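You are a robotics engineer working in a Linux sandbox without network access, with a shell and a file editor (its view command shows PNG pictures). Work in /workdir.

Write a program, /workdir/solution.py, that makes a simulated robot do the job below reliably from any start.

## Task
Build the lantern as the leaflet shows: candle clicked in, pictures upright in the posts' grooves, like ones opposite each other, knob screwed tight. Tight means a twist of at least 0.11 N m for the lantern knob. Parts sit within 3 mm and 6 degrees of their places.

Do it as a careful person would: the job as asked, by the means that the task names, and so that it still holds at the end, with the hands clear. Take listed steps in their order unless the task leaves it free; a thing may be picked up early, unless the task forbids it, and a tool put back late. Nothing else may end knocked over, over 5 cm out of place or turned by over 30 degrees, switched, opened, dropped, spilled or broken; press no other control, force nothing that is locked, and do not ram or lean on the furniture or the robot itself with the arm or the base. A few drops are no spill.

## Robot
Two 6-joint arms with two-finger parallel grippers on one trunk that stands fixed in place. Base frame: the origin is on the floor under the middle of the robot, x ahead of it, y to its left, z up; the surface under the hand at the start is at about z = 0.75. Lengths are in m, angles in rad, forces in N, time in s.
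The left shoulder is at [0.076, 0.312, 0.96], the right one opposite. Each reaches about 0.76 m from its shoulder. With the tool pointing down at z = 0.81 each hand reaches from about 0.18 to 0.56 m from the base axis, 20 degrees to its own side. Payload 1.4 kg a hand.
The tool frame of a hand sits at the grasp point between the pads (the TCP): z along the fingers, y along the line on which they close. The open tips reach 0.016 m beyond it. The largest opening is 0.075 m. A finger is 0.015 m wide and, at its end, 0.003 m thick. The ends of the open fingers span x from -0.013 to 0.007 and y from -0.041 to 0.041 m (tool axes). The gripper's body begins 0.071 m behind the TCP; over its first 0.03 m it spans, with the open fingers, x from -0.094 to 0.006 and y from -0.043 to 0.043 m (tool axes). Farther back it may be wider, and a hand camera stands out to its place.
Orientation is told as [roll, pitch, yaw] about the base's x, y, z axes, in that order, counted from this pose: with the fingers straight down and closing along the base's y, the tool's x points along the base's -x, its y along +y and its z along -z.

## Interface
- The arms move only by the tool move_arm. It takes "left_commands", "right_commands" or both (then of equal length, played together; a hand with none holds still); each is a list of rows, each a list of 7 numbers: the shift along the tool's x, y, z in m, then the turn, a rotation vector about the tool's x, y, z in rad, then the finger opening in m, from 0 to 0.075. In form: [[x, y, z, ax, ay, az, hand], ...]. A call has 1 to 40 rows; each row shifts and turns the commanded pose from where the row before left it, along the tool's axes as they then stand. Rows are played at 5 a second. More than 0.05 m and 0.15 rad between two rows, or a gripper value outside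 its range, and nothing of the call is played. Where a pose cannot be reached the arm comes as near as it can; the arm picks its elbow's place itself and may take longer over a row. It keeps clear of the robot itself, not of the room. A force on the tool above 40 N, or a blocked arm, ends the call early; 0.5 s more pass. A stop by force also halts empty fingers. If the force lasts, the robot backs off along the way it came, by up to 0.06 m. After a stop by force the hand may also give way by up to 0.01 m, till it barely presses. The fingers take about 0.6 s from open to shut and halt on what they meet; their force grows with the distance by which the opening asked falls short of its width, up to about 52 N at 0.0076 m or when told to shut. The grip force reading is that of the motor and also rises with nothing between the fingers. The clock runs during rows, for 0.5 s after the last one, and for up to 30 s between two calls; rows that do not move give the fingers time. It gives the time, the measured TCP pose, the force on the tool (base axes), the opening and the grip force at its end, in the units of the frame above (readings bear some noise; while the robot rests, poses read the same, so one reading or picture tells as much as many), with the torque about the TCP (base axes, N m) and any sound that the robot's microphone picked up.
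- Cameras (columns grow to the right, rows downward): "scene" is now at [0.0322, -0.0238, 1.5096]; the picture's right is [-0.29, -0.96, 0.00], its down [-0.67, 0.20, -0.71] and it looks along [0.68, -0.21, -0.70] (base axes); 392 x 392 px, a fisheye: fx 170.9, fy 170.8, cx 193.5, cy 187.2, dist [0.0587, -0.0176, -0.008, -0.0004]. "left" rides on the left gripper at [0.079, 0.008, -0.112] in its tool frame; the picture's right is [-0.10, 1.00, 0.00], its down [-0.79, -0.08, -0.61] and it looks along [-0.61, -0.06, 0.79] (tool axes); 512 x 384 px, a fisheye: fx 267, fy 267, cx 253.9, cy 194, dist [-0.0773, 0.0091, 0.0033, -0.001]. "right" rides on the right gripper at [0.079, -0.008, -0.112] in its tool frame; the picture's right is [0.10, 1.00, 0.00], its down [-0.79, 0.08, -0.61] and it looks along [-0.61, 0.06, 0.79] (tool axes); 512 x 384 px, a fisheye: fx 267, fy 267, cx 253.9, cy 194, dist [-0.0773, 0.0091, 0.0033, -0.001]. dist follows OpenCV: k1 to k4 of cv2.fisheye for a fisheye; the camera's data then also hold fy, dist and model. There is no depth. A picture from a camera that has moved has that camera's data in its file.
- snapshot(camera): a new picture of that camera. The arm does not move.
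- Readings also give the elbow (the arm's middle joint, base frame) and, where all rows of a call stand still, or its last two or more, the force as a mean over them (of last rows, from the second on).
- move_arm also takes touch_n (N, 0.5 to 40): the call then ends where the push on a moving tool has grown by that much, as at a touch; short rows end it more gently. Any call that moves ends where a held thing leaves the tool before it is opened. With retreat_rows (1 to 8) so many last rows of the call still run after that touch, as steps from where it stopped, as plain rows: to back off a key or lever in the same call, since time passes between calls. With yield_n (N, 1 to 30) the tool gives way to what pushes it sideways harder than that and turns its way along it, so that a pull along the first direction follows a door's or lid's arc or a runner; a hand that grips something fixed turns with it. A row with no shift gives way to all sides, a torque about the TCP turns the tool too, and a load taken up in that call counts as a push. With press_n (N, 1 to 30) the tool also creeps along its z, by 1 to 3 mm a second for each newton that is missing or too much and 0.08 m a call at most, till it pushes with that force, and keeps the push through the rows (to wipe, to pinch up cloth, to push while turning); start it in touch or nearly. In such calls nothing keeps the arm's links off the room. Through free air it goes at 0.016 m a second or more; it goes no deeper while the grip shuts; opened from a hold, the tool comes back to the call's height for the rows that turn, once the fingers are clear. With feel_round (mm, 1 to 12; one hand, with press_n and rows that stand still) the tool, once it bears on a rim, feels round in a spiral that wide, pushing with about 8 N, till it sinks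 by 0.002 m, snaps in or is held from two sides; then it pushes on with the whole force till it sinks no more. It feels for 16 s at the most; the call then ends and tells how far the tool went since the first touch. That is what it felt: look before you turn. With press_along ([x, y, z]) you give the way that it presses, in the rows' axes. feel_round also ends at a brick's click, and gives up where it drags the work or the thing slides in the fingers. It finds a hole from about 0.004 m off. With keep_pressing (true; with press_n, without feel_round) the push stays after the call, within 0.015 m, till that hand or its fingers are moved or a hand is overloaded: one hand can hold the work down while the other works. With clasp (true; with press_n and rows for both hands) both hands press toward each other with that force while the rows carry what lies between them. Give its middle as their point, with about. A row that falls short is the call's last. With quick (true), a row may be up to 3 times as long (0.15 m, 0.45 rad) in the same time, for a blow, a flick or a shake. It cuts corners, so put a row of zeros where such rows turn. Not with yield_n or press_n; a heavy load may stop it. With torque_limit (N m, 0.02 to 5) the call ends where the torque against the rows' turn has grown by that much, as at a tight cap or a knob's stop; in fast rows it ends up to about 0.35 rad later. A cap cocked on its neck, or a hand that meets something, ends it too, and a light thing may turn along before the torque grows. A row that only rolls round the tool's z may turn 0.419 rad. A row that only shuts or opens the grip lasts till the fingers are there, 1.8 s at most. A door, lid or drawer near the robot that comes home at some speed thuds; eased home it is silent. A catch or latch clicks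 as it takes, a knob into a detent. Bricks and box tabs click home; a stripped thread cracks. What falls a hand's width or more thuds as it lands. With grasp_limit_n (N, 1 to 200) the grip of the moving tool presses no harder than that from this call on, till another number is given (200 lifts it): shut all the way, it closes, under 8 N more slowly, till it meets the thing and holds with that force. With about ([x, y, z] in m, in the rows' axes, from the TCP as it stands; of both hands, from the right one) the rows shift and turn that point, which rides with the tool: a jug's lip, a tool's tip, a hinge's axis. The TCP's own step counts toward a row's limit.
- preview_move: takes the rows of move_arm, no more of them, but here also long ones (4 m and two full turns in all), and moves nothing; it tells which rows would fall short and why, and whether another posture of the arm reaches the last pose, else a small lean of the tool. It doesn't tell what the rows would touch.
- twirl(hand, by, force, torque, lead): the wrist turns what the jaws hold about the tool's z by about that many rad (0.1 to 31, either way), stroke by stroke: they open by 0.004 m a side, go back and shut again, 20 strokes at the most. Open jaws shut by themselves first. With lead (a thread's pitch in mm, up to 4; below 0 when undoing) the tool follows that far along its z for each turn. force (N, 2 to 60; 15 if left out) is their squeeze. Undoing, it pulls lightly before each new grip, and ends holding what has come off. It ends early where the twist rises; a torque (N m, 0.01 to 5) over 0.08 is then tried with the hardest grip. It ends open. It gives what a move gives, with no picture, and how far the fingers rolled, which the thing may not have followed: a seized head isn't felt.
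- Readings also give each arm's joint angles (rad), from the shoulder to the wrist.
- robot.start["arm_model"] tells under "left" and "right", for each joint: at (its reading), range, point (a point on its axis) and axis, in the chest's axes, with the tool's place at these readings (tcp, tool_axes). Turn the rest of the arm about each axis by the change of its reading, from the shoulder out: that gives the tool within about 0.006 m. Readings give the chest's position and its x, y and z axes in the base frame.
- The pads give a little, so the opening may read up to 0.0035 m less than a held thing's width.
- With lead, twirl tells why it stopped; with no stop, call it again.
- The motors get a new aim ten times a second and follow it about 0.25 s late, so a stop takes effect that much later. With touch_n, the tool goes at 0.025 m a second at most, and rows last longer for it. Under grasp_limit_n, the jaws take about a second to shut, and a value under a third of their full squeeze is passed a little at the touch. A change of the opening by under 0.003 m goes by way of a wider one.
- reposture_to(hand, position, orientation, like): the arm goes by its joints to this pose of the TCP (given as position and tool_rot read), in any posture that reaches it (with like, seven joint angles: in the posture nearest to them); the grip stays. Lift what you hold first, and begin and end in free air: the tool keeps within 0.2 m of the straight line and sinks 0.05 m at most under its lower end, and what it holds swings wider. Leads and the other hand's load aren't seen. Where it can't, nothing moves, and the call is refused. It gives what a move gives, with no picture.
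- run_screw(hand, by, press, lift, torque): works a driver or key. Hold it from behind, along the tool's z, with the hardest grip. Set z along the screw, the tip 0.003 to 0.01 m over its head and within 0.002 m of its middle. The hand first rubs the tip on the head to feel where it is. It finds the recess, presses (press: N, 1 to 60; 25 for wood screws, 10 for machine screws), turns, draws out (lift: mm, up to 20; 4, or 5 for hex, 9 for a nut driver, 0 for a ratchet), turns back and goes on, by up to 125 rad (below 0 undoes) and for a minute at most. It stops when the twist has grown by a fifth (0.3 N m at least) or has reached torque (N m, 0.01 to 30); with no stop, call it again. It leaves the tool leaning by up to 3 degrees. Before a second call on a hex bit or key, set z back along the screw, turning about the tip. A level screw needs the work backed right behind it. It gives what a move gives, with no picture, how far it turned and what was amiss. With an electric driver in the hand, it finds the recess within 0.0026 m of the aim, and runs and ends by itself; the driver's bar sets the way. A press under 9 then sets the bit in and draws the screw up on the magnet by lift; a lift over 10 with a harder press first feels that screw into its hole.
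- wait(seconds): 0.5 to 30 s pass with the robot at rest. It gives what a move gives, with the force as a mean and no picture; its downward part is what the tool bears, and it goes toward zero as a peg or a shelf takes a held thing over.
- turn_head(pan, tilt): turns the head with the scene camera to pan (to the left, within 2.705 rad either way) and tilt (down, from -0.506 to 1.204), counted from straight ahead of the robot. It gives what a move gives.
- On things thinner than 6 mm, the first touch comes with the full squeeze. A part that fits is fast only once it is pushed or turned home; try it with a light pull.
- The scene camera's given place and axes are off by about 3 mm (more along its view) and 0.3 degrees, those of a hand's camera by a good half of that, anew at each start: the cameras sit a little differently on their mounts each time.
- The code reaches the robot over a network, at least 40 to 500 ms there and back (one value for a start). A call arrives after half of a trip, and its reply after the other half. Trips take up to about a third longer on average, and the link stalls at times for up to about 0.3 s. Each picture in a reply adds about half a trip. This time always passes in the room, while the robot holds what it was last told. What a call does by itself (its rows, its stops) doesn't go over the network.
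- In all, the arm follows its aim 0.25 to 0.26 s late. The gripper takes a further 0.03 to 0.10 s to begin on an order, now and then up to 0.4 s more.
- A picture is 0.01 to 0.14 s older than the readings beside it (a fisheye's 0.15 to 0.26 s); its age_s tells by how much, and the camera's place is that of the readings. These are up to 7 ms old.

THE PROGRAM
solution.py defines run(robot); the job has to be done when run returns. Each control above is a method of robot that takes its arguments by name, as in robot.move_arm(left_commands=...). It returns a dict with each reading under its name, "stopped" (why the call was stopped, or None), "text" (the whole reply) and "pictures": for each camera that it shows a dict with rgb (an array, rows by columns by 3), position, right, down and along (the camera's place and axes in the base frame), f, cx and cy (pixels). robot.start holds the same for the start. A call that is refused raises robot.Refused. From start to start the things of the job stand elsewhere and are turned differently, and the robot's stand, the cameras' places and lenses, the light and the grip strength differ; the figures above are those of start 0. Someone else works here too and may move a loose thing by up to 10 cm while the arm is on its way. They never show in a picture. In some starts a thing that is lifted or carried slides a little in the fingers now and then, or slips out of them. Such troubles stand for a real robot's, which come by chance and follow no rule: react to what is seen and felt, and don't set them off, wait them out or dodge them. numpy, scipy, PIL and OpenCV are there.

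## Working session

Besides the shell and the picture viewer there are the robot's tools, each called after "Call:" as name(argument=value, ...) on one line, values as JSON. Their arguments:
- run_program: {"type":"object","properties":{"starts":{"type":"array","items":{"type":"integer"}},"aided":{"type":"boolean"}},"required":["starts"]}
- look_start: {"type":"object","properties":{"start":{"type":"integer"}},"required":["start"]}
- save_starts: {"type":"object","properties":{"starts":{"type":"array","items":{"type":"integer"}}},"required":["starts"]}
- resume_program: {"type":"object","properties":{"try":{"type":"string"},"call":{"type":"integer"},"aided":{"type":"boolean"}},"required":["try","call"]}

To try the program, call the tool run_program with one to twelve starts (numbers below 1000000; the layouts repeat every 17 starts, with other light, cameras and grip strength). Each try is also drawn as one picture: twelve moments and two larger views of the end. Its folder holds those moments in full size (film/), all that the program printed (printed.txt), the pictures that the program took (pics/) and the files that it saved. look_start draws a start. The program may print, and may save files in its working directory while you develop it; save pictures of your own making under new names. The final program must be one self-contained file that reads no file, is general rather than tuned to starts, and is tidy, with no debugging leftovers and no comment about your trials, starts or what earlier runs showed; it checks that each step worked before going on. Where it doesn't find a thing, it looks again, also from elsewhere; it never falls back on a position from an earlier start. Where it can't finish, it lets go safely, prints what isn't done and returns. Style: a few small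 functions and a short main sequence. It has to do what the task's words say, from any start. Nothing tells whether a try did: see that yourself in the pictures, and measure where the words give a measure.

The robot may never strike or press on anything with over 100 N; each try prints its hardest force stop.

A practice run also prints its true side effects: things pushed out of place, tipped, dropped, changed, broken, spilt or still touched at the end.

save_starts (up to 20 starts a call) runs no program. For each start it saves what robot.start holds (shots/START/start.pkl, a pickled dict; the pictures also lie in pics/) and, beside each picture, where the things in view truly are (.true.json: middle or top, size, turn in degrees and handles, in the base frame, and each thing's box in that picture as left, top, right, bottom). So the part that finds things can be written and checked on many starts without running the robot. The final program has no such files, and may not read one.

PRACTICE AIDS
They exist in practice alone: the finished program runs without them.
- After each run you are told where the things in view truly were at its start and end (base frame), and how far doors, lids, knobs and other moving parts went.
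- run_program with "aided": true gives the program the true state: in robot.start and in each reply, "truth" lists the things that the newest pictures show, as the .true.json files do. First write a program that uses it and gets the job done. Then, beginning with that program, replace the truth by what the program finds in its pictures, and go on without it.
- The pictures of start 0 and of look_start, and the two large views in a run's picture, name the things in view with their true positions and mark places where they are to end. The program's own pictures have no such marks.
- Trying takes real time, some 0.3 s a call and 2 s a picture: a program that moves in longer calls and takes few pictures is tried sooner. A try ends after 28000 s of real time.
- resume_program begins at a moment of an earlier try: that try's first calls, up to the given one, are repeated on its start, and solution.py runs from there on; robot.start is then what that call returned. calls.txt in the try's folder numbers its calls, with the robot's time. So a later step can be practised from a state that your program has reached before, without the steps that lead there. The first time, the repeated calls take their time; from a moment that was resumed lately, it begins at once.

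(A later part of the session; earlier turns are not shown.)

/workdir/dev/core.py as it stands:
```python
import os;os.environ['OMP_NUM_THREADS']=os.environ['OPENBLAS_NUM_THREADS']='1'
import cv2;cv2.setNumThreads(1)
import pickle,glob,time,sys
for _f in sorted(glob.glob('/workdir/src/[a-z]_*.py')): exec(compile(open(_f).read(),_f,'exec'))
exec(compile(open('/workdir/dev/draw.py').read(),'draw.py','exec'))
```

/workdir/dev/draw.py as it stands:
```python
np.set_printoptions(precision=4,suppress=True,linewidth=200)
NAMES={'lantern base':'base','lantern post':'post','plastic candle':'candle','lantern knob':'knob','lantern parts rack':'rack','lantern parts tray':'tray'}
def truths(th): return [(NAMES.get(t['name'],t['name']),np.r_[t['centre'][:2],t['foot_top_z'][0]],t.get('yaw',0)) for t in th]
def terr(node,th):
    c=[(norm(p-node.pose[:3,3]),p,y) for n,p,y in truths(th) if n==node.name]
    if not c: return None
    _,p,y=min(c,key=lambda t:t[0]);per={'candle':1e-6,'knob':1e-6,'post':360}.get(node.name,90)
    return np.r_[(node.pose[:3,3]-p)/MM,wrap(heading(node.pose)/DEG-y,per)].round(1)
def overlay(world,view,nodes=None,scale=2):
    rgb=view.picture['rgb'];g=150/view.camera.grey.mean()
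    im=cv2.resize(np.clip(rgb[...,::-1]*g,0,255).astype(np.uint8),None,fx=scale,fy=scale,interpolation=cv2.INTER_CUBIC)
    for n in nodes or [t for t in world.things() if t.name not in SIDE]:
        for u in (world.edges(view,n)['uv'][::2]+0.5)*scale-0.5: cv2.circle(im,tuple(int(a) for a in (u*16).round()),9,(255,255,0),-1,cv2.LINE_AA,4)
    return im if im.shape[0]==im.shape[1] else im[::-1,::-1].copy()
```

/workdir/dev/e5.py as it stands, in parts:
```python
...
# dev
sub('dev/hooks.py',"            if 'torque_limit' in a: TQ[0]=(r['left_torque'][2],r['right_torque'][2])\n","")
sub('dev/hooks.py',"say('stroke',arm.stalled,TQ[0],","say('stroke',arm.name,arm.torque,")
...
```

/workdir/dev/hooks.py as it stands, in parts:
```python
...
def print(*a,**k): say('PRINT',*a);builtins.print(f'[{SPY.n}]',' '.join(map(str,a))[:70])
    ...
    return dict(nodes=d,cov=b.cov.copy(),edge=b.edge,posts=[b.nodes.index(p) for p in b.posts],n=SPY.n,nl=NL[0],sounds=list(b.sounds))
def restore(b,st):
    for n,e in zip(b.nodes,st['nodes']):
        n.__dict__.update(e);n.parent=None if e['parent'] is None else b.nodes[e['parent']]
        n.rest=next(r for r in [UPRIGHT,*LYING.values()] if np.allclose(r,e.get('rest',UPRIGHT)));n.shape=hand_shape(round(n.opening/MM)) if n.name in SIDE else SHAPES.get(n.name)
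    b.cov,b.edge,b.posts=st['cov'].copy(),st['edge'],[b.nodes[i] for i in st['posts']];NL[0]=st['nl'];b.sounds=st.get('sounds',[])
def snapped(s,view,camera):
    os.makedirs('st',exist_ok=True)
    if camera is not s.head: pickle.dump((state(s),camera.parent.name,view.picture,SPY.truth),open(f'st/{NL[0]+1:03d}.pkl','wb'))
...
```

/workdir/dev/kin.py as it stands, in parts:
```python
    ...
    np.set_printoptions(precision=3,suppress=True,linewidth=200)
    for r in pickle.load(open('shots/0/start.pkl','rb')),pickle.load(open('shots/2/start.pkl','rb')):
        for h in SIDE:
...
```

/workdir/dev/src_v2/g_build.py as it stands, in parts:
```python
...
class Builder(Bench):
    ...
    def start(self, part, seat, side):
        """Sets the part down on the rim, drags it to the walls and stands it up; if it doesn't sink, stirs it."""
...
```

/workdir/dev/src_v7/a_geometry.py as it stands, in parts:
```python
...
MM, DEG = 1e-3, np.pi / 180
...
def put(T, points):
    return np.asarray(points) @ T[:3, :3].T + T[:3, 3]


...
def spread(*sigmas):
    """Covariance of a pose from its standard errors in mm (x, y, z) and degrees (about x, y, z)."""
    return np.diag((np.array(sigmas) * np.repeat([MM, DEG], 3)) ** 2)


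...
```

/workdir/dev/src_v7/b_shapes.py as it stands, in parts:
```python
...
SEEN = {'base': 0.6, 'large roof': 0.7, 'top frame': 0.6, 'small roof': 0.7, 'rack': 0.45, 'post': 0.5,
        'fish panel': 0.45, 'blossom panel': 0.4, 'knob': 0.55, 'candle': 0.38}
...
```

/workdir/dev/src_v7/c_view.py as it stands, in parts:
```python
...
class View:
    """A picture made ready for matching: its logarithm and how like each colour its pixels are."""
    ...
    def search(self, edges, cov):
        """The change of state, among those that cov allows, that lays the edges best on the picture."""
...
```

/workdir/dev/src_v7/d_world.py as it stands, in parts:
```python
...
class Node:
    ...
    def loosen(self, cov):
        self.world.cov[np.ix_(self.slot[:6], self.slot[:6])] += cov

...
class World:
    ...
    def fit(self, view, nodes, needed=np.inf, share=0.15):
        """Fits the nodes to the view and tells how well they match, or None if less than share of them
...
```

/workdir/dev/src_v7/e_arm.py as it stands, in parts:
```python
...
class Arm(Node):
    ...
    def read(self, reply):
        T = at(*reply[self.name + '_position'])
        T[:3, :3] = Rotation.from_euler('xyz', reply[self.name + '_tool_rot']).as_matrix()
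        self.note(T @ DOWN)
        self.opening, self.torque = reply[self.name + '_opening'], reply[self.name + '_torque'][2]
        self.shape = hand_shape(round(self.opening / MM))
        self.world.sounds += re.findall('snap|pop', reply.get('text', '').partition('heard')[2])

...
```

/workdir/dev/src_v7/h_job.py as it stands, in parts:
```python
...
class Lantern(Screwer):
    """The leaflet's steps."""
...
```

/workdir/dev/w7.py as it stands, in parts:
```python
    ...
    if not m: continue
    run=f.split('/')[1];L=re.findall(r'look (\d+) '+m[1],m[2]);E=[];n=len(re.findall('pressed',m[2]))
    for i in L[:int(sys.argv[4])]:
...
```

```bash
cd /workdir; grep -v '] look ' runs/033_start86/log.txt | awk '/STEP insert_panels/{f=1} f' | cut -c1-170 | head -150
```

```text
[404 693s] STEP insert_panels
[404 693s] TAKE blossom panel [0.308, 0.272, 0.752]
[413 711s] took blossom panel left 0.002 tilt 21
[416 715s] watch 0.279
[420 722s]   mouths [-46.7    2.18 -31.42] [ 45.67   1.15 -33.19]
[423 726s]   mouths [-55.71  -2.4  -18.5 ] [ 34.66  16.84 -18.53]
[423 726s] aligned [-0.19  1.05  2.9  -0.12 -0.12 -0.29]
[428 739s]   mouths [-46.54   1.4    6.9 ] [46.46  0.56  7.45]
[428 739s]   START blossom panel 0 True [-0.26 -2.3  87.64 -0.21  0.34  0.05] 
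[430 748s]   pressed 2 [ 0.03 -1.62 -0.15 -0.25 -0.17 -0.08] [-1.2, 0.3, 1.0]
[431 749s]   HOME True [-0.77 -2.04  0.16 -0.25 -0.06 -0.03]
[436 753s] INSERTED blossom panel [-0.01 -1.22 -0.18  0.77  0.4  -2.4 ]
[436 753s] TAKE blossom panel [0.463, 0.271, 0.752]
[446 769s] took blossom panel left 0.002 tilt 26
[449 775s] watch 0.312
[454 786s]   mouths [ 48.44  -0.58 -25.83] [-43.31   0.11 -27.1 ]
[460 794s]   mouths [ 54.99  -1.49 -17.65] [-34.76 -20.67 -17.78]
[460 794s] aligned [-0.29  2.32  2.52 -0.06  0.   -0.31]
[465 808s]   mouths [46.76 -0.13  9.36] [-48.53   1.45  10.22]
[465 808s]   START blossom panel 0 True [-0.93 -0.82 85.6  -0.15 -0.37  0.46] 
[467 816s]   pressed 2 [ 1.05 -2.48  3.24  0.19 -0.3   0.68] [-0.1, -0.7, 3.7]
[468 817s]   HOME True [ 0.79 -2.7   3.75  0.19 -0.19  0.73]
[473 822s] INSERTED blossom panel [ 0.   -0.29  0.1   0.09 -0.12  0.53]
[473 822s] TAKE fish panel [0.358, 0.273, 0.752]
[483 841s] took fish panel left 0.0019 tilt 25
[485 852s]    STOP move_arm None right hand out of reach, approached as far as the arm can: row 6 (row 6: the arm would meet the robot's body; short by 0.014 m and 0.0 ra
[486 853s] PRINT the right arm was stopped: out of reach
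[489 859s] watch 0.342
[493 867s]   mouths [ 46.57  -1.72 -29.57] [-46.02   2.11 -28.21]
[496 870s]   mouths [ 32.83 -20.56 -19.96] [-56.93   2.14 -16.41]
[499 873s]   mouths [ 38.14 -21.37 -15.91] [-51.66   1.47 -15.56]
[502 877s]   mouths [ 37.92 -20.27 -15.62] [-51.81   2.89 -15.13]
[502 877s] aligned [-1.84  1.06  0.01 -0.09  0.16 -0.02]
[507 890s]   mouths [47.66 -5.31  9.3 ] [-47.24   0.55  11.71]
[507 890s]   START fish panel 0 False [ 0.22  4.76 84.63 -0.01 -1.03  0.57] 
[511 894s]   mouths [ 45.21  -7.28 -23.09] [-48.65  -1.4  -20.62]
[515 900s]   mouths [ 35.16 -20.28 -15.18] [-55.76   4.89 -14.39]
[515 900s] aligned [ 0.72  1.09 -0.49 -0.15  0.09  0.34]
[520 913s]   mouths [49.44 -4.07  8.45] [-45.46   1.98   7.85]
[520 913s]   START fish panel 1 False [-1.9   3.83 87.19 -0.    0.88  0.53] 
[524 918s]   mouths [ 45.92  -5.78 -22.63] [-48.86   1.39 -20.79]
[528 923s]   mouths [ 62.42  -0.05 -14.79] [-31.57 -13.32 -16.82]
[532 927s]   mouths [ 58.33  -0.19 -16.17] [-35.75 -12.7  -16.76]
[532 927s] aligned [-1.48  0.98  1.43 -0.31  0.87  0.46]
[537 941s]   mouths [49.9  -4.02  6.97] [-49.12   5.42  10.07]
[537 941s]   START fish panel 2 False [ 1.01  4.51 86.68 -0.44 -1.24  0.27] 
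[542 949s] watch 0.37
[544 949s]   mouths [ 43.23  -5.7  -26.9 ] [-52.35   3.45 -22.99]
[548 954s]   mouths [ 36.2  -18.76 -15.22] [-55.96  10.61 -12.46]
[548 954s] aligned [ 1.3   1.34 -1.09 -0.56 -0.94 -0.61]
[553 967s]   mouths [47.54 -1.38 10.99] [-50.56   9.61  11.83]
[553 967s]   START fish panel 3 False [ 2.39  2.76 84.07 -0.19  0.11 -0.93] 
[557 971s]   mouths [ 46.66  -5.81 -23.57] [-49.73   4.81 -22.53]
[561 976s] SLID fish panel [ 3.93 -0.08  1.54  0.04  1.4   0.1 ]
[561 976s]   mouths [ 38.48 -17.32 -14.43] [-53.81  13.86 -13.78]
[561 976s] aligned [-0.64 -0.67 -0.93 -0.58  0.51  0.02]
[566 989s]   mouths [48.43 -2.45  9.32] [-48.84   8.61  11.53]
[566 989s]   START fish panel 4 False [ 0.71  3.33 85.14 -0.44 -0.49  0.01] 
[570 993s]   mouths [ 48.07  -4.8  -22.57] [-49.03   7.29 -20.95]
[574 998s] SLID fish panel [ 1.69 -0.05 -3.6  -0.16  3.15  0.56]
[574 998s]   mouths [ 48.46   2.3  -21.51] [-48.62  -7.2  -14.51]
[577 1001s]   mouths [ 58.16   0.22 -17.51] [-39.27  -7.42 -16.1 ]
[577 1001s] aligned [-0.33  1.7   1.64 -0.5  -0.3   0.39]
[582 1014s]   mouths [54.83 -1.76 15.67] [-46.24   8.33  11.77]
[582 1014s]   START fish panel 5 False [-5.61  2.99 82.02 -0.05  2.8  -0.68] 
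[586 1018s] SLID fish panel [ 1.54 -0.06  1.38  0.42 -4.64  0.03]
[586 1018s]   mouths [ 57.51  -5.22 -19.81] [-40.61   6.52 -26.44]
[590 1023s]   mouths [ 42.99 -18.83 -15.29] [-50.8   12.58 -15.2 ]
[593 1026s]   mouths [ 39.02 -19.56 -14.72] [-54.68  12.3  -13.5 ]
[593 1026s] aligned [-1.42  1.69 -0.96 -0.39  0.15  0.2 ]
[598 1039s]   mouths [50.13 -3.01  7.71] [-52.54   9.62   9.59]
[598 1039s]   START fish panel 6 False [-1.54  4.13 86.68 -0.09 -0.46  0.3 ] 
[603 1050s] watch 0.368
[605 1050s] SLID fish panel [-3.01  0.28  1.05 -0.21 -0.36 -0.7 ]
[605 1050s]   mouths [ 49.93  -6.02 -24.41] [-48.43   6.63 -22.3 ]
[609 1056s]   mouths [ 37.76 -19.39 -15.29] [-55.58  13.87 -12.21]
[609 1056s] aligned [-0.56  1.34 -1.13  0.04 -1.13  0.54]
[614 1069s]   mouths [49.26 -2.98  8.02] [-53.22   9.51  10.66]
[614 1069s]   START fish panel 7 False [-0.65  4.2  86.03 -0.59 -0.76  0.67] 
[618 1073s]   mouths [ 50.43  -6.13 -25.38] [-47.68   6.28 -23.21]
[622 1078s] SLID fish panel [-4.03  0.05  0.64 -0.3   1.38 -0.39]
[622 1078s]   mouths [ 60.62   1.25 -16.11] [-38.    -6.72 -15.08]
[625 1081s]   mouths [ 60.78  -1.4  -16.49] [-37.91  -9.44 -15.18]
[630 1087s]   mouths [ 59.65   1.18 -15.  ] [-38.99  -8.15 -13.41]
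[630 1087s] aligned [-2.26  1.73 -0.84 -0.3  -0.15 -0.28]
[635 1102s]   mouths [53.59 -4.39 11.55] [-54.81   7.3   11.79]
[635 1102s]   START fish panel 8 False [ 0.49  6.88 83.54  0.04  0.62  0.89] 
[639 1105s]   mouths [ 41.46 -11.61 -21.45] [-60.     0.45 -20.41]
[644 1112s]   mouths [ 33.13 -18.92 -15.83] [-63.47  14.89 -11.56]
[647 1115s]   mouths [ 37.15 -19.33 -15.52] [-59.84  13.67 -13.64]
[650 1118s]   mouths [ 35.31 -19.05 -15.55] [-61.5   14.49 -13.04]
[650 1118s] aligned [ 2.28  1.98 -0.76 -0.21 -0.69  0.19]
[655 1132s]   mouths [48.27 -2.17  9.34] [-53.61  10.82  11.57]
[655 1132s]   START fish panel 9 False [ 0.48  4.17 84.88 -0.07 -0.55  0.8 ] 
[659 1136s]   mouths [ 47.5   -5.26 -21.97] [-54.18   8.12 -20.97]
[662 1139s]   mouths [ 36.68 -17.8  -19.87] [-60.3   15.77 -18.02]
[662 1139s] aligned [ 0.94  0.8   3.78 -0.1  -0.3   0.17]
[667 1152s]   mouths [47.74 -0.17  8.99] [-53.95  12.66  11.12]
[667 1152s]   START fish panel 10 False [ 0.87  2.24 85.27 -0.39 -0.33  0.63] 
[672 1161s] watch 0.37
[674 1161s]   mouths [ 46.67  -2.5  -23.3 ] [-55.48  10.8  -21.69]
[679 1168s]   mouths [ 55.01   1.43 -17.69] [-47.49  -5.2  -14.31]
[679 1168s] aligned [ 2.06  0.65  0.81 -1.29 -1.07  1.28]
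[684 1182s]   mouths [65.55 -9.02  2.19] [-43.    -3.    -2.91]
[684 1182s]   START fish panel 11 False [-16.79  11.37  96.29  -0.36   3.44  -0.68] 
[688 1186s]   mouths [ 64.78  -9.35 -18.43] [-36.24  -0.39 -24.15]
[692 1190s]   mouths [ 34.46 -14.38 -16.17] [-62.37  15.54 -11.44]
[695 1193s]   mouths [ 38.37 -18.75 -12.18] [-57.73  12.44 -10.84]
[695 1193s] aligned [-0.65  1.99 -3.56 -0.51  0.57  0.03]
[700 1206s]   mouths [46.88 -1.71  7.62] [-53.42   9.83  10.13]
[700 1206s]   START fish panel 12 False [ 1.52  3.85 86.62  0.09 -0.38  0.57] 
[704 1210s]   mouths [ 46.57  -5.16 -23.31] [-54.84   6.88 -21.99]
[708 1216s]   mouths [ 35.54 -17.45 -16.53] [-59.95  16.46 -13.27]
[708 1216s] aligned [ 1.56 -0.12 -0.29 -0.11 -1.16  0.96]
[713 1229s]   mouths [50.   -1.51 10.34] [-51.23   9.87  11.09]
[713 1229s]   START fish panel 13 False [-1.67  3.47 84.31 -0.15  0.24  0.11] 
[715 1233s] PRINT the fish panel does not go in
[718 1242s]    STOP move_arm None right hand out of reach, approached as far as the arm can: row 27 (row 27: the arm would meet the robot's body; short by 0.007 m and 0.0
[719 1242s] PRINT the right arm was stopped: out of reach
[722 1245s] watch 0.342
[726 1248s]   mouths [ 46.    -2.62 -32.07] [-54.14  11.81 -29.52]
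[730 1253s]   mouths [ 41.26 -17.87 -18.13] [-54.16  16.11 -17.41]
[733 1256s]   mouths [ 36.2  -20.11 -17.31] [-59.32  13.57 -14.9 ]
[736 1259s]   mouths [ 37.43 -18.84 -17.91] [-58.27  14.27 -15.51]
[736 1259s] aligned [-0.27  1.58  0.94 -0.22 -0.45  0.15]
[741 1272s]   mouths [46.17 -0.03  7.75] [-54.18  10.9   10.28]
[741 1272s]   START fish panel 0 False [ 1.92  2.7  85.69 -0.26 -0.47  0.14] 
[745 1276s]   mouths [ 47.12  -2.02 -26.15] [-53.31   9.52 -23.96]
[750 1283s]   mouths [ 38.15 -17.   -18.83] [-57.55  16.34 -16.44]
[750 1283s] aligned [-1.09 -0.49  1.85 -0.34 -0.26  0.56]
[755 1296s]   mouths [47.92 -2.27  8.65] [-52.63   9.17  10.87]
[755 1296s]   START fish panel 1 False [ 0.57  4.38 84.95 -0.2  -0.18 -0.03] 
[759 1300s]   mouths [ 47.52  -4.53 -23.05] [-53.1    6.84 -21.75]
[763 1305s]   mouths [ 55.52   2.7  -18.8 ] [-45.37  -6.24 -15.61]
[763 1305s] aligned [ 1.25  0.01  1.27 -0.5  -0.66  0.28]
[768 1319s]   mouths [63.21 -5.62  0.45] [-46.49  -3.64  -5.1 ]
[768 1319s]   START fish panel 2 False [-10.05   8.35  97.61   0.1    4.24  -2.87] 
[773 1330s] watch 0.367
[775 1330s]   mouths [ 62.94 -10.07 -18.99] [-38.95  -1.39 -25.42]
[780 1337s]   mouths [ 38.52 -19.51 -15.2 ] [-58.88  11.18 -12.84]
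[783 1340s]   mouths [ 36.49 -19.85 -15.52] [-60.55  11.2  -12.87]
[786 1343s]   mouths [ 36.48 -19.97 -17.14] [-60.2   11.88 -14.92]
[786 1343s] aligned [ 0.25  2.48 -0.25 -0.17 -0.5   0.39]
[791 1357s]   mouths [44.24  0.07  7.77] [-56.57  11.06  11.76]
[791 1357s]   START fish panel 3 False [ 3.97  1.79 84.48 -0.25 -1.55  0.33] 
[795 1361s]   mouths [ 40.96  -0.87 -23.49] [-59.28   9.16 -18.15]
[801 1369s]   mouths [ 41.97 -17.97 -15.35] [-53.75  13.94 -17.56]
[805 1374s]   mouths [ 38.1  -16.98 -17.66] [-57.84  14.16 -16.65]
[805 1374s] aligned [-0.98  0.5   0.65 -0.41  0.1   0.14]
[810 1387s]   mouths [47.37 -0.64  7.26] [-53.25   9.32   9.5 ]
```

```bash
cd /workdir; cat dev/mont.py; grep '] look ' runs/033_start86/log.txt | awk -F'[][ ]' '$2>=436 && $2<=512' | cut -c1-170; python3 - <<'E'
import cv2,numpy as np
d='runs/033_start106/ov/'
ims=[cv2.imread(d+f'{k:03d}.jpg') for k in (26,27,29,33,39,40)]
ims=[cv2.resize(i,(640,480)) for i in ims]
cv2.imwrite('dev/a.png',np.vstack([np.hstack(ims[:3]),np.hstack(ims[3:])]))
E
```

```text
import sys,cv2,numpy as np
def montage(files,out,cols=3,scale=1,rot=True):
    ims=[]
    for f in files:
        im=cv2.imread(f) if isinstance(f,str) else f
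        if rot and im.shape[1]==512: im=im[::-1,::-1].copy()
        if im.shape[:2]==(392,392): im=cv2.copyMakeBorder(im[4:-4],0,0,60,60,0)
        im=cv2.resize(im,None,fx=scale,fy=scale,interpolation=cv2.INTER_CUBIC)
        if isinstance(f,str): cv2.putText(im,f.split('/')[-1][:-4],(3,14),0,0.5,(0,255,255),1)
        ims.append(im)
    while len(ims)%cols: ims.append(np.zeros_like(ims[0]))
    cv2.imwrite(out,np.vstack([np.hstack(ims[i:i+cols]) for i in range(0,len(ims),cols)]))
if __name__=='__main__':
    montage(sys.argv[4:],sys.argv[1],int(sys.argv[2]),float(sys.argv[3]))
[436 753s] look 147 right bas0.95 pos0.95 pos0.93 pos0.85 pos0.93 blo0.77 can1.14
[439 760s] look 148 left rac0.74 fis0.82 fis0.71 blo0.62
[441 763s] look 149 left rac0.75 fis0.84 fis0.73 blo0.73
[446 769s] look 150 left rac0.70 pos0.94 pos0.87 fis0.83 fis0.75 blo0.75
[449 775s] look 151 right bas0.91 pos0.96 pos0.84 pos0.85 pos0.94 blo0.87 can0.99
[453 786s] look 152 right bas0.87 pos0.88 pos0.80 pos0.83 pos0.82 blo0.70 blo0.70 can1.07
[454 786s] look 153 left bas0.92 top0.86 pos0.89 pos0.98 pos0.79 pos0.79 blo0.57 blo0.80 can1.11
[459 794s] look 154 right bas0.87 pos0.90 pos0.78 pos0.83 pos0.83 blo0.70 blo0.70 can1.07
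[460 794s] look 155 left top0.87 pos0.88 pos0.78 pos0.83 blo0.58 blo0.58 can1.15
[464 808s] look 156 right bas0.86 pos0.81 pos0.82 pos0.86 pos0.80 blo0.78 blo0.78 can1.07
[465 808s] look 157 left bas0.92 top0.87 pos0.89 pos0.89 pos0.88 pos0.75 fis0.70 blo0.63 blo0.78 can1.11
[472 822s] look 158 left bas0.81 top0.86 rac0.56 pos0.84 pos0.85 pos0.72 pos0.79 fis0.74 blo0.66 blo0.75 kno1.07 can1.03
[473 822s] look 159 right bas0.86 pos0.76 pos0.71 pos0.95 blo0.92 blo0.54
[476 832s] look 160 left rac0.69 pos0.94 fis0.59 fis0.62
[478 834s] look 161 left rac0.72 pos0.88 fis0.63 fis0.63
[483 841s] look 162 left rac0.70 pos0.90 fis0.71 fis0.69
[489 859s] look 163 right bas0.81 top0.96 pos0.85 pos0.74 pos0.64 blo0.67 blo0.73
[492 867s] look 164 right bas0.84 top0.96 pos0.79 pos0.73 pos0.66 fis0.89 fis0.89 blo0.73
[493 867s] look 165 left bas0.87 pos0.75 pos0.65 pos0.55 pos0.90 fis0.77 blo0.63 blo0.69 can1.05
[495 870s] look 166 right bas0.84 top0.95 pos0.79 pos0.74 pos0.70 fis0.94 fis0.93 blo0.76
[496 870s] look 167 left bas0.78 pos0.78 pos0.69 pos0.52 pos0.88 fis0.76 blo0.66 blo0.71 can1.07
[498 873s] look 168 right bas0.83 top0.97 pos0.76 pos0.71 pos0.71 fis0.92 fis0.92 blo0.72
[499 873s] look 169 left bas0.79 pos0.77 pos0.68 pos0.52 pos0.91 fis0.77 blo0.67 blo0.68 can1.11
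[501 877s] look 170 right bas0.84 top0.96 pos0.77 pos0.73 pos0.71 fis0.94 fis0.94 blo0.77
[502 877s] look 171 left bas0.78 pos0.78 pos0.68 pos0.55 pos0.89 fis0.77 blo0.63 blo0.69 can1.11
[506 890s] look 172 right bas0.83 top0.97 pos0.76 pos0.69 pos0.76 fis0.87 fis0.87 blo0.70
[507 890s] look 173 left bas0.94 pos0.80 pos0.70 pos0.67 pos0.92 fis0.75 blo0.63 blo0.41 can1.10
[510 894s] look 174 right bas0.83 top0.97 pos0.84 pos0.72 pos0.76 fis0.88 fis0.88 blo0.67
[511 894s] look 175 left bas0.96 pos0.74 pos0.74 pos0.67 pos0.93 fis0.75 blo0.63 blo0.45 can1.07
```

View /workdir/dev/a.png

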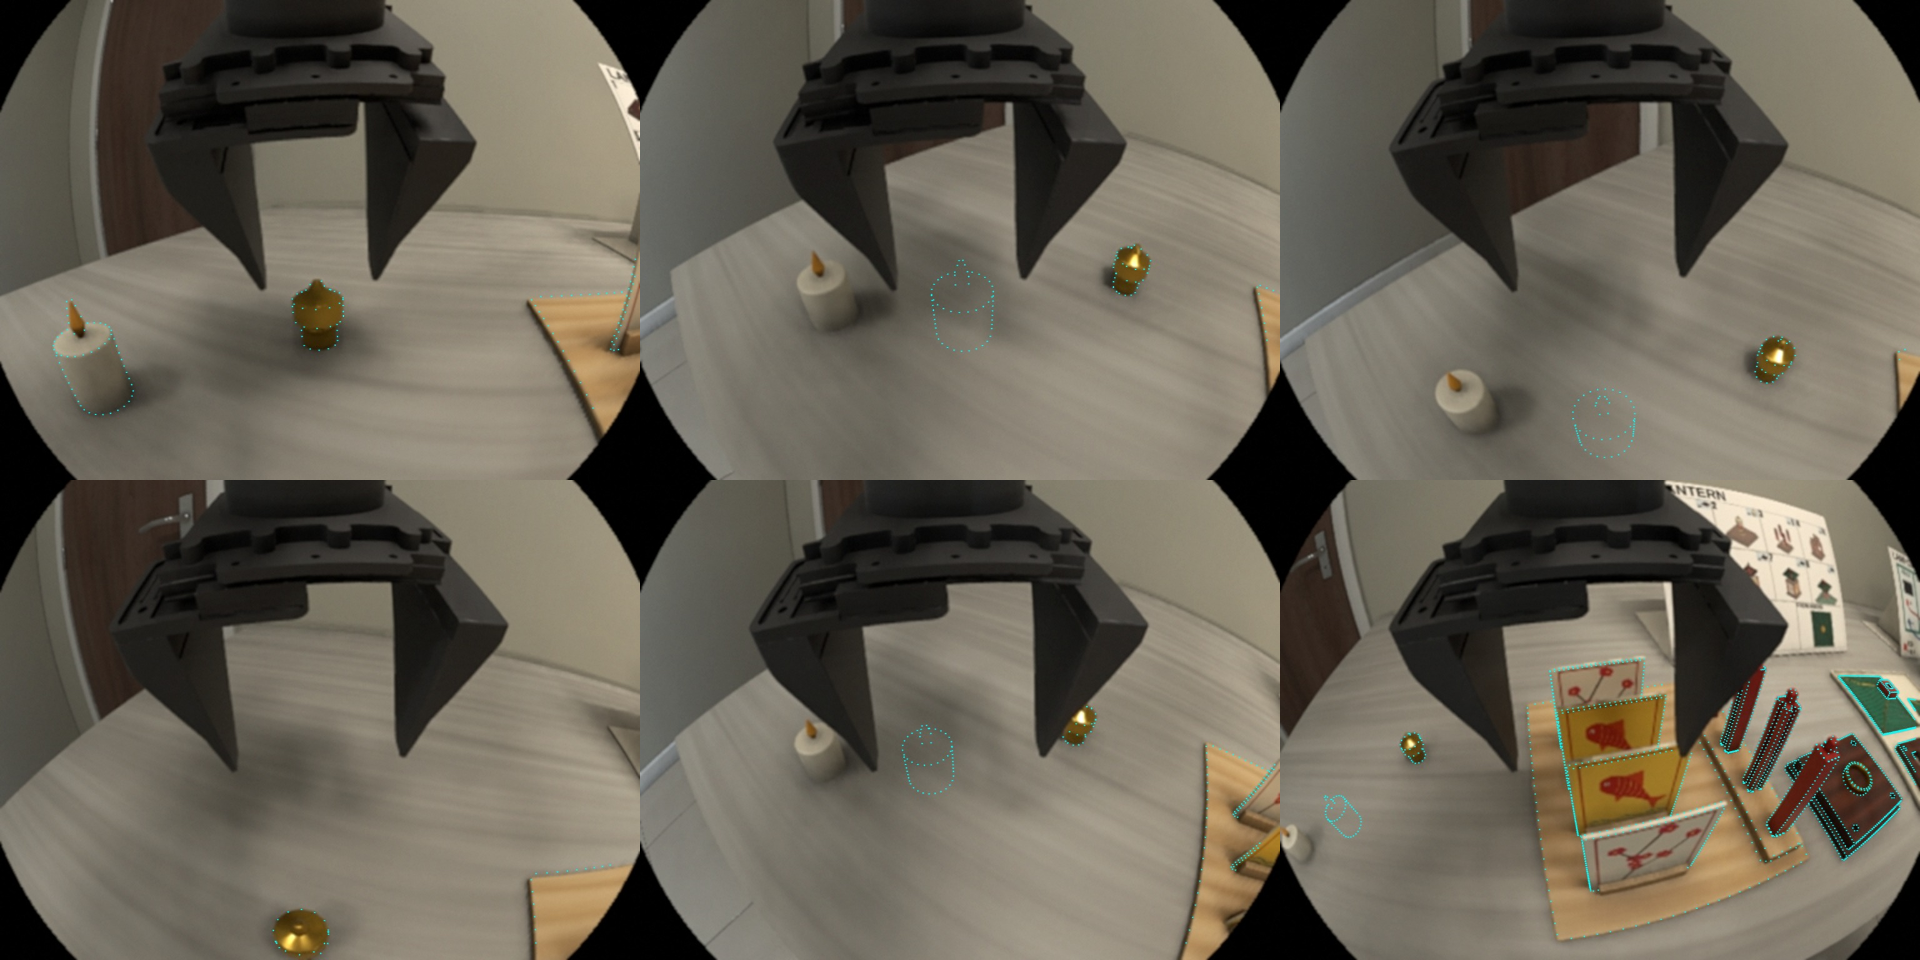

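```bash
cd /workdir; python3 - <<'E'
import cv2,numpy as np
d='runs/033_start86/ov/'
ims=[cv2.imread(d+f'{k:03d}.jpg') for k in (156,157,158,159,163,165)]
print(ims[0].shape)
ims=[cv2.resize(i,(660,495),interpolation=cv2.INTER_AREA) for i in ims]
cv2.imwrite('dev/a.png',np.vstack([np.hstack(ims[:3]),np.hstack(ims[3:])]))
E
ls runs/033_start86/pics | awk -F_ '$1>=464 && $1<=495' | grep png | tr '\n' ' '
```

```text
(768, 1024, 3)
464_right.png 465_left.png 469_right.png 470_left.png 477_left.png 478_right.png 481_left.png 483_left.png 489_left.png 492_right.png 
```

View /workdir/dev/a.png

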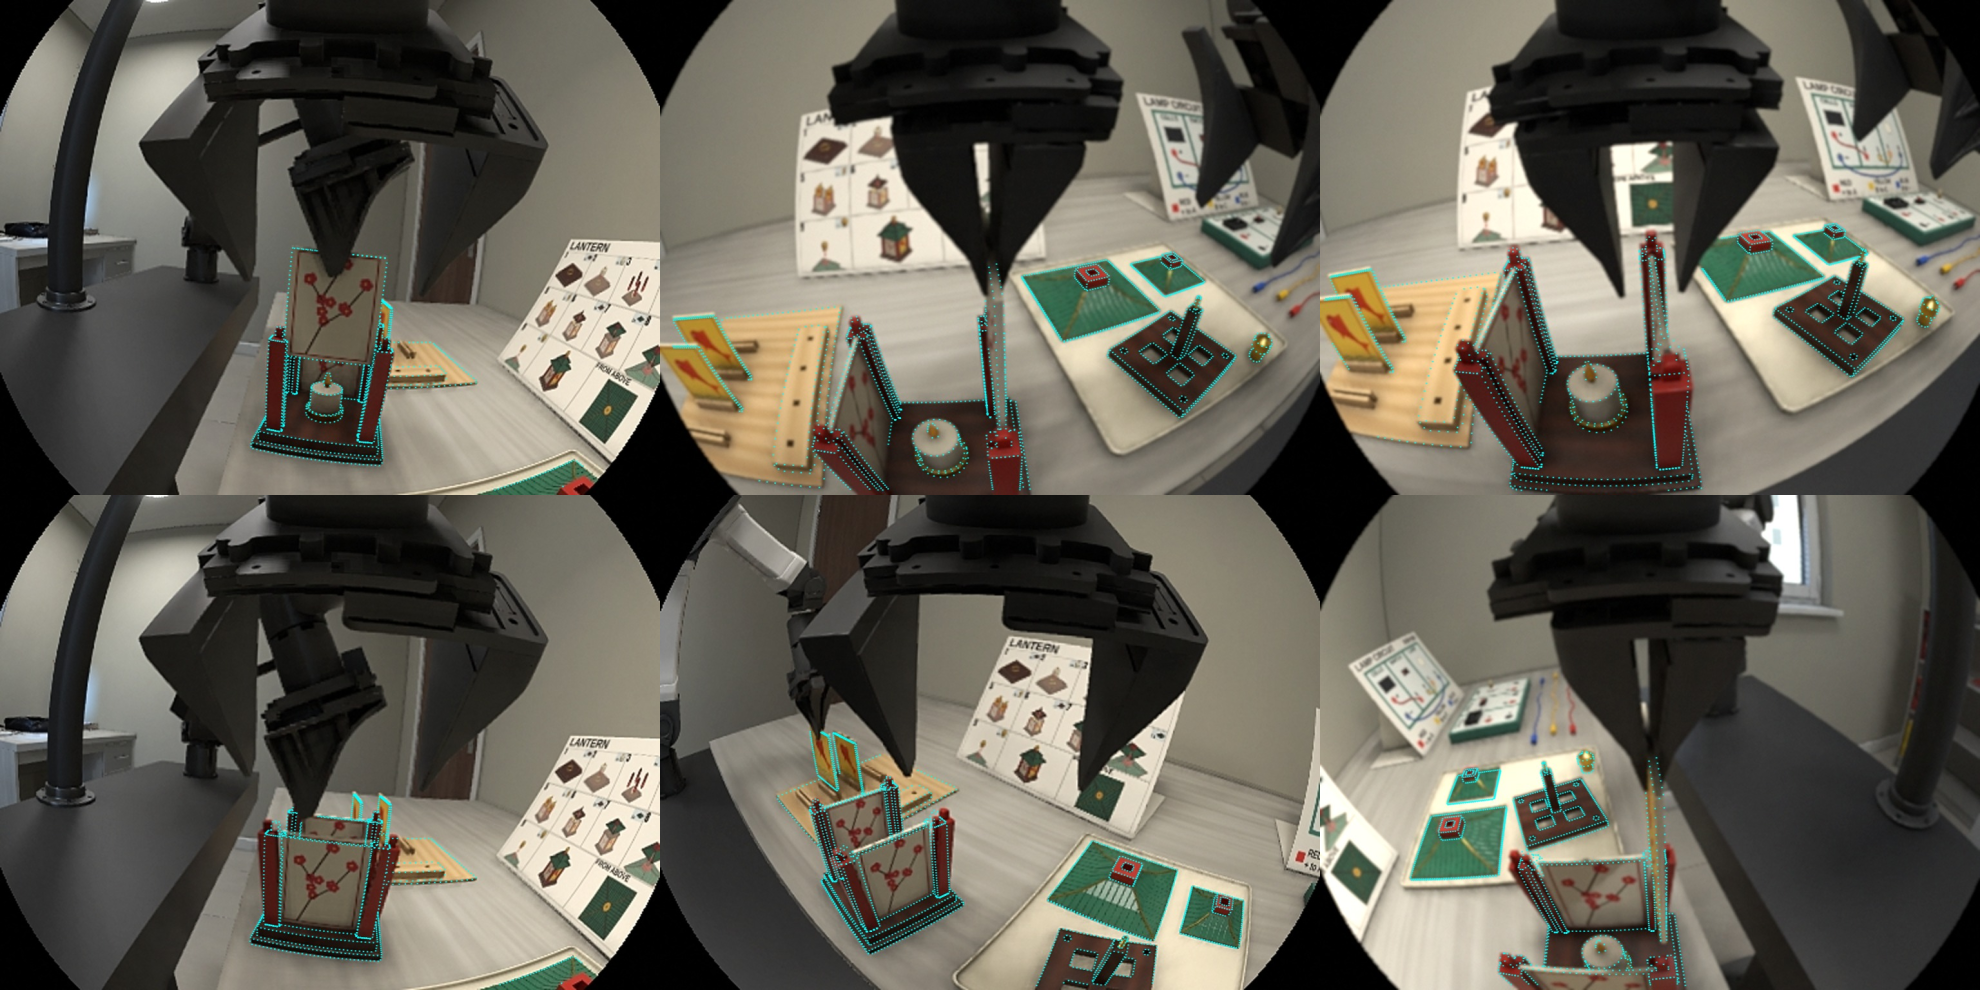

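```bash
cd /workdir; cat > dev/ms.py <<'E'
import re,glob,numpy as np,sys
np.set_printoptions(precision=1,suppress=True,linewidth=200)
num=lambda s:[float(x) for x in re.findall(r'-?\d+\.?\d*(?:e-?\d+)?',s)]
rows=[]
for f in sorted(sum([glob.glob(f'runs/{p}*/log.txt') for p in sys.argv[1:]],[])):
    m=None;cur=None
    for l in open(f):
        b=l.split('] ',1)[-1]
        if b.startswith('  mouths'): m=num(b)
        elif 'START' in b and 'panel' in b:
            cur=dict(f=f[5:-8],n=l.split()[0][1:],m=m,ok='True' in b,z=np.nan,F=np.nan,home=None);rows.append(cur)
        elif 'START' in b: cur=None
        elif cur and 'pressed' in b: v=num(b);cur['z']=v[3];cur['F']=v[-1]
        elif cur and 'HOME' in b: cur['home']='True' in b;cur['hz']=num(b)[2]
ok=[r for r in rows if r['ok']]
S=lambda r:abs(r['m'][0]-r['m'][3]);Y=lambda r:max(abs(r['m'][1]),abs(r['m'][4]))
print(len(rows),len(ok))
print('span',np.percentile([S(r) for r in ok],[0,5,25,50,75,90,95,98,100]))
print('y',np.percentile([Y(r) for r in ok],[0,5,25,50,75,90,95,98,100]))
print('hz',np.percentile([r.get('hz',0) for r in ok],[0,5,25,50,75,90,95,98,100]))
for r in sorted(ok,key=lambda r:-S(r))[:14]+[None]+sorted(ok,key=lambda r:-r.get('hz',0))[:8]+[None]+[r for r in rows if not r['ok'] and r['f']!='033_start86'][:45]:
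    print(r and (r['f'],r['n'],round(S(r),1),np.array(r['m'])[[0,1,3,4]].tolist(),r['z'],r.get('hz'),r['F'],r['home']))
E
python3 dev/ms.py 02[6-9] 03
```

```text
653 265
span [88.9 92.  92.5 93.1 93.6 94.  94.5 95.1 96. ]
y [0.1 0.1 0.3 0.5 0.8 1.2 1.7 2.  2.2]
hz [-1.8 -0.6  0.2  0.9  1.5  2.3  5.7 18.  26.1]
('028_start49', '445', 96.0, [-47.59, -0.22, 48.41, -0.67], 5.96, 6.95, 0.3, False)
('033_start95', '440', 95.5, [47.68, 0.23, -47.81, -1.57], 0.7, 1.16, 0.2, True)
('033_start86', '465', 95.3, [46.76, -0.13, -48.53, 1.45], 3.24, 3.75, 3.7, True)
('032_start77', '478', 95.2, [48.98, -1.45, -46.23, 0.27], 13.29, 1.69, 7.5, True)
('026_start26', '833', 95.2, [-48.94, 1.84, 46.25, 0.19], 2.27, None, 6.5, None)
('027_start39', '310', 95.1, [47.11, -0.43, -48.03, -0.15], 0.46, 1.64, -0.1, False)
('026_start26', '554', 95.0, [-48.85, 0.06, 46.1, 0.04], 2.04, 3.93, 5.6, False)
('028_start50', '555', 94.9, [-48.89, 0.45, 46.03, 1.97], 0.01, 0.62, 1.0, True)
('027_start31', '384', 94.8, [46.29, 0.16, -48.47, 0.48], -0.11, 16.46, 2.0, False)
('032_start76', '505', 94.8, [46.31, 0.07, -48.44, -2.14], 5.28, 5.8, 2.9, False)
('029_start53', '514', 94.6, [-47.98, 0.31, 46.65, 0.14], 13.49, 1.09, 7.2, True)
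('033_start95', '476', 94.6, [-48.62, 0.69, 45.95, 0.27], -0.34, 0.87, 0.6, True)
('032_start79', '294', 94.6, [45.65, 0.15, -48.91, 1.7], 1.05, 1.44, 3.8, True)
('033_start91', '434', 94.5, [-48.54, 0.18, 45.97, -0.08], 0.95, 1.41, 1.2, True)
None
('027_start31', '411', 94.0, [45.11, 0.07, -48.88, 0.36], 0.22, 26.07, 2.1, False)
('027_start31', '428', 92.9, [44.94, 0.04, -48.0, 0.27], -0.62, 25.99, 1.9, False)
('027_start29', '484', 92.9, [47.26, -0.4, -45.68, 0.06], 1.12, 24.47, 0.9, False)
('027_start29', '520', 93.0, [47.58, 0.09, -45.41, 0.42], 0.93, 23.72, 1.1, False)
('027_start29', '502', 93.4, [47.04, -0.54, -46.33, 0.15], 0.97, 23.63, 1.1, False)
('027_start33', '396', 92.9, [45.38, -0.24, -47.52, -0.08], 0.29, 18.53, 2.0, False)
('027_start31', '384', 94.8, [46.29, 0.16, -48.47, 0.48], -0.11, 16.46, 2.0, False)
('027_start31', '364', 94.2, [45.98, -0.03, -48.17, 0.19], 0.6, 16.44, 0.5, False)
None
('026_start17', '380', 94.7, [-44.87, 1.03, 49.86, 0.39], nan, None, nan, None)
('026_start17', '391', 94.2, [-44.96, 0.99, 49.29, 0.33], nan, None, nan, None)
('026_start18', '254', 96.0, [51.77, -2.65, -44.23, -0.55], nan, None, nan, None)
('026_start18', '265', 89.0, [18.46, -6.93, -70.54, 0.51], nan, None, nan, None)
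('026_start18', '277', 91.3, [64.66, 0.18, -26.6, 0.72], nan, None, nan, None)
('026_start18', '296', 83.5, [72.78, 0.47, -10.73, -0.86], nan, None, nan, None)
('026_start18', '309', 92.6, [48.55, -10.0, -44.03, -4.16], nan, None, nan, None)
('026_start18', '325', 87.1, [72.65, 1.16, -14.44, -1.08], nan, None, nan, None)
('026_start18', '343', 81.4, [70.76, 0.7, -10.67, -0.93], nan, None, nan, None)
('026_start18', '367', 95.0, [72.55, -3.44, -22.5, 0.09], nan, None, nan, None)
('026_start18', '386', 97.6, [46.25, -0.7, -51.38, -2.86], nan, None, nan, None)
('026_start18', '404', 93.3, [71.52, -3.11, -21.76, 0.27], nan, None, nan, None)
('026_start18', '419', 91.3, [75.81, -2.87, -15.49, 0.31], nan, None, nan, None)
('026_start18', '442', 95.8, [49.31, -1.99, -46.49, -1.26], nan, None, nan, None)
('026_start18', '491', 87.5, [72.81, 0.73, -14.65, 0.0], nan, None, nan, None)
('026_start18', '503', 92.9, [53.16, 4.98, -39.72, 0.28], nan, None, nan, None)
('026_start18', '517', 87.8, [74.2, 0.8, -13.56, 0.03], nan, None, nan, None)
('026_start18', '538', 89.1, [72.51, 0.58, -16.62, -2.64], nan, None, nan, None)
('026_start18', '551', 89.6, [50.19, -9.69, -39.45, -4.2], nan, None, nan, None)
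('026_start18', '569', 81.7, [74.96, 0.38, -6.78, -0.2], nan, None, nan, None)
('026_start18', '585', 84.0, [73.47, 0.13, -10.49, -0.2], nan, None, nan, None)
('026_start18', '604', 92.2, [74.32, -2.68, -17.89, 0.13], nan, None, nan, None)
('026_start18', '624', 94.2, [40.17, -0.69, -54.08, 0.27], nan, None, nan, None)
('026_start18', '641', 93.0, [60.72, 0.32, -32.28, 0.19], nan, None, nan, None)
('026_start18', '657', 89.0, [70.25, 0.16, -18.7, 0.38], nan, None, nan, None)
('026_start18', '678', 82.6, [74.02, 0.43, -8.54, -0.09], nan, None, nan, None)
('026_start18', '724', 86.8, [73.11, 0.51, -13.67, -0.25], nan, None, nan, None)
('026_start18', '740', 86.6, [72.41, 0.54, -14.15, 0.19], nan, None, nan, None)
('026_start18', '754', 89.8, [65.75, 0.29, -24.01, 0.52], nan, None, nan, None)
('026_start18', '769', 92.8, [29.86, -10.3, -62.91, -3.91], nan, None, nan, None)
('026_start18', '784', 91.4, [50.12, -1.89, -41.32, 0.08], nan, None, nan, None)
('026_start18', '803', 86.8, [73.48, -0.35, -13.32, -1.27], nan, None, nan, None)
('026_start18', '822', 104.1, [65.25, -0.12, -38.85, 0.83], nan, None, nan, None)
('026_start18', '844', 88.2, [73.21, 0.49, -14.96, 0.71], nan, None, nan, None)
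('026_start20', '264', 97.0, [-50.31, 2.59, 46.68, 0.5], nan, None, nan, None)
('026_start20', '283', 94.9, [-50.01, 1.69, 44.88, 0.58], nan, None, nan, None)
('026_start20', '295', 95.0, [-50.11, 0.9, 44.87, 0.58], nan, None, nan, None)
('026_start20', '311', 100.1, [-51.1, 4.56, 48.97, 4.93], nan, None, nan, None)
('026_start20', '327', 95.5, [-49.86, 1.92, 45.61, 0.04], nan, None, nan, None)
('026_start20', '339', 96.0, [-50.2, 2.7, 45.79, 0.07], nan, None, nan, None)
('026_start20', '350', 95.2, [-49.7, 2.71, 45.54, 0.6], nan, None, nan, None)
('026_start20', '365', 95.0, [-49.44, 2.85, 45.58, 0.26], nan, None, nan, None)
('026_start20', '377', 94.9, [-49.96, 2.96, 44.97, 0.23], nan, None, nan, None)
('026_start20', '389', 95.0, [-49.28, 4.13, 45.68, 0.07], nan, None, nan, None)
('026_start20', '401', 95.1, [-49.44, 3.52, 45.66, 0.07], nan, None, nan, None)
```

```bash
cd /workdir; cat > dev/sp.py <<'E'
from core import *
import re
src=open('dev/hooks.py').read();exec(src[src.index('def restore'):src.index('def snapped')]);NL=[0]
class Fake: pass
def load(d,k,b=None):
    st,side,pic,_=pickle.load(open(f'{d}/st/{k:03d}.pkl','rb'))
    if b is None:
        rb=Fake();rb.start=pickle.load(open('shots/0/start.pkl','rb'));b=Lantern(rb);restore(b,st)
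    arm=b.arms[side=='right'];return b,arm,View(pic,arm.camera)
for d in sorted(sum([glob.glob(f'runs/{p}') for p in sys.argv[1:]],[])):
    L=open(d+'/log.txt').read().split('\n');out=[]
    for i,l in enumerate(L):
        if 'INSERTED' in l and 'panel' in l:
            j=max(j for j in range(i) if 'HOME' in L[j]);ks=[int(m.group(1)) for x in L[j:i] if (m:=re.search(r'look (\d+)',x))][:2]
            b,a1,v1=load(d,ks[0]);_,a2,v2=load(d,ks[1],b)
            part=min((p for p in b.panels if p.parent is b.base),key=lambda p:-np.trace(b.cov[np.ix_(p.slot,p.slot)]))
            posts=sorted(b.posts,key=lambda p:norm((p.local-part.local)[:2,3]))[:2]
            for p in posts: p.loosen(spread(0.3,0.3,0.5,3,3,2))
            sc=[]
            for v in (v2,v1):
                for t in (b.base,*posts): sc.append(b.fit(v,[t],SEEN[t.name]) or 0)
            tops=[put(p.local,[0,0,0.106]) for p in posts]
            out.append(f'{norm(tops[0]-tops[1])/MM:.1f}({min(sc[1:3]):.2f},{min(sc[4:]):.2f})')
    print(d[5:],*out,flush=True)
E
(python3 dev/sp.py '033_start*' > /tmp/a.txt 2>&1 & python3 dev/sp.py '032_start*' > /tmp/b.txt 2>&1; wait); cat /tmp/a.txt /tmp/b.txt
```

```text
033_start100 91.9(0.90,0.86) 92.4(0.81,0.86) 93.1(0.11,0.60) 92.4(0.82,0.87)
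033_start101 93.0(0.57,0.61) 92.3(0.98,0.93) 92.3(0.64,0.96) 92.7(0.87,0.90)
033_start102 92.5(0.70,0.81) 95.2(0.17,0.88) 92.9(0.50,0.93) 91.9(0.80,0.89)
033_start106
033_start86 92.4(0.93,0.84) 110.7(0.90,0.84)
033_start88 92.6(0.83,0.79) 90.8(0.77,0.81) 92.5(0.80,0.87) 95.1(0.00,0.82)
033_start90 92.8(0.10,0.70) 95.4(0.09,0.86) 93.4(0.45,0.91) 92.6(0.83,0.85)
033_start91 92.7(0.87,0.37) 92.7(0.87,0.82) 92.4(0.64,0.50) 92.0(0.74,0.43)
033_start92 92.8(0.58,0.96) 92.6(0.87,0.87) 92.7(0.58,0.67) 92.2(0.80,0.92)
033_start93 91.9(0.89,0.91) 92.8(0.85,0.86) 92.4(0.79,0.84) 96.4(0.76,0.47)
033_start94 92.2(0.86,0.81) 92.5(0.74,0.58) 92.6(0.33,0.38) 92.4(0.78,0.53)
033_start95 92.4(0.92,0.91) 92.7(0.81,0.80) 92.7(0.63,0.24) 92.6(0.76,0.92)
032_start76 92.3(0.87,0.91) 92.9(0.81,0.85) 93.7(0.76,0.80) 92.2(0.75,0.88)
032_start77 93.0(0.83,0.84) 93.6(0.89,0.92) 93.3(0.71,0.86) 93.5(0.78,0.70)
032_start78 92.4(0.96,0.92) 92.7(0.84,0.76) 92.5(0.84,0.93) 91.7(0.88,0.89)
032_start79 89.7(0.84,0.86) 93.1(0.86,0.88) 92.5(0.81,0.94) 92.8(0.79,0.89)
032_start80 92.5(0.67,0.81) 93.3(0.77,0.78) 93.2(0.56,0.95) 92.1(0.15,0.91)
032_start81 92.4(0.91,0.83) 92.3(0.85,0.80) 92.3(0.58,0.88) 91.9(0.58,0.84)
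032_start82 93.4(0.56,0.97) 92.9(0.89,0.94) 92.6(0.54,0.75) 92.6(0.78,0.87)
032_start83 92.3(0.92,0.91) 92.5(0.82,0.83) 92.2(0.45,0.84) 93.4(0.53,0.80)
032_start84 93.8(0.57,0.61) 92.6(0.95,0.86) 91.9(0.59,0.47) 92.2(0.88,0.85)
032_start85 92.4(0.93,0.93) 93.2(0.89,0.94) 91.6(0.89,0.81) 93.7(0.10,0.53)
032_start87 92.2(0.80,0.90) 92.4(0.95,0.88) 92.4(0.84,0.77) 93.3(0.87,0.85)
032_start89 93.5(0.87,0.98) 92.9(0.90,0.97) 92.9(0.71,0.96) 92.5(0.82,0.91)
```

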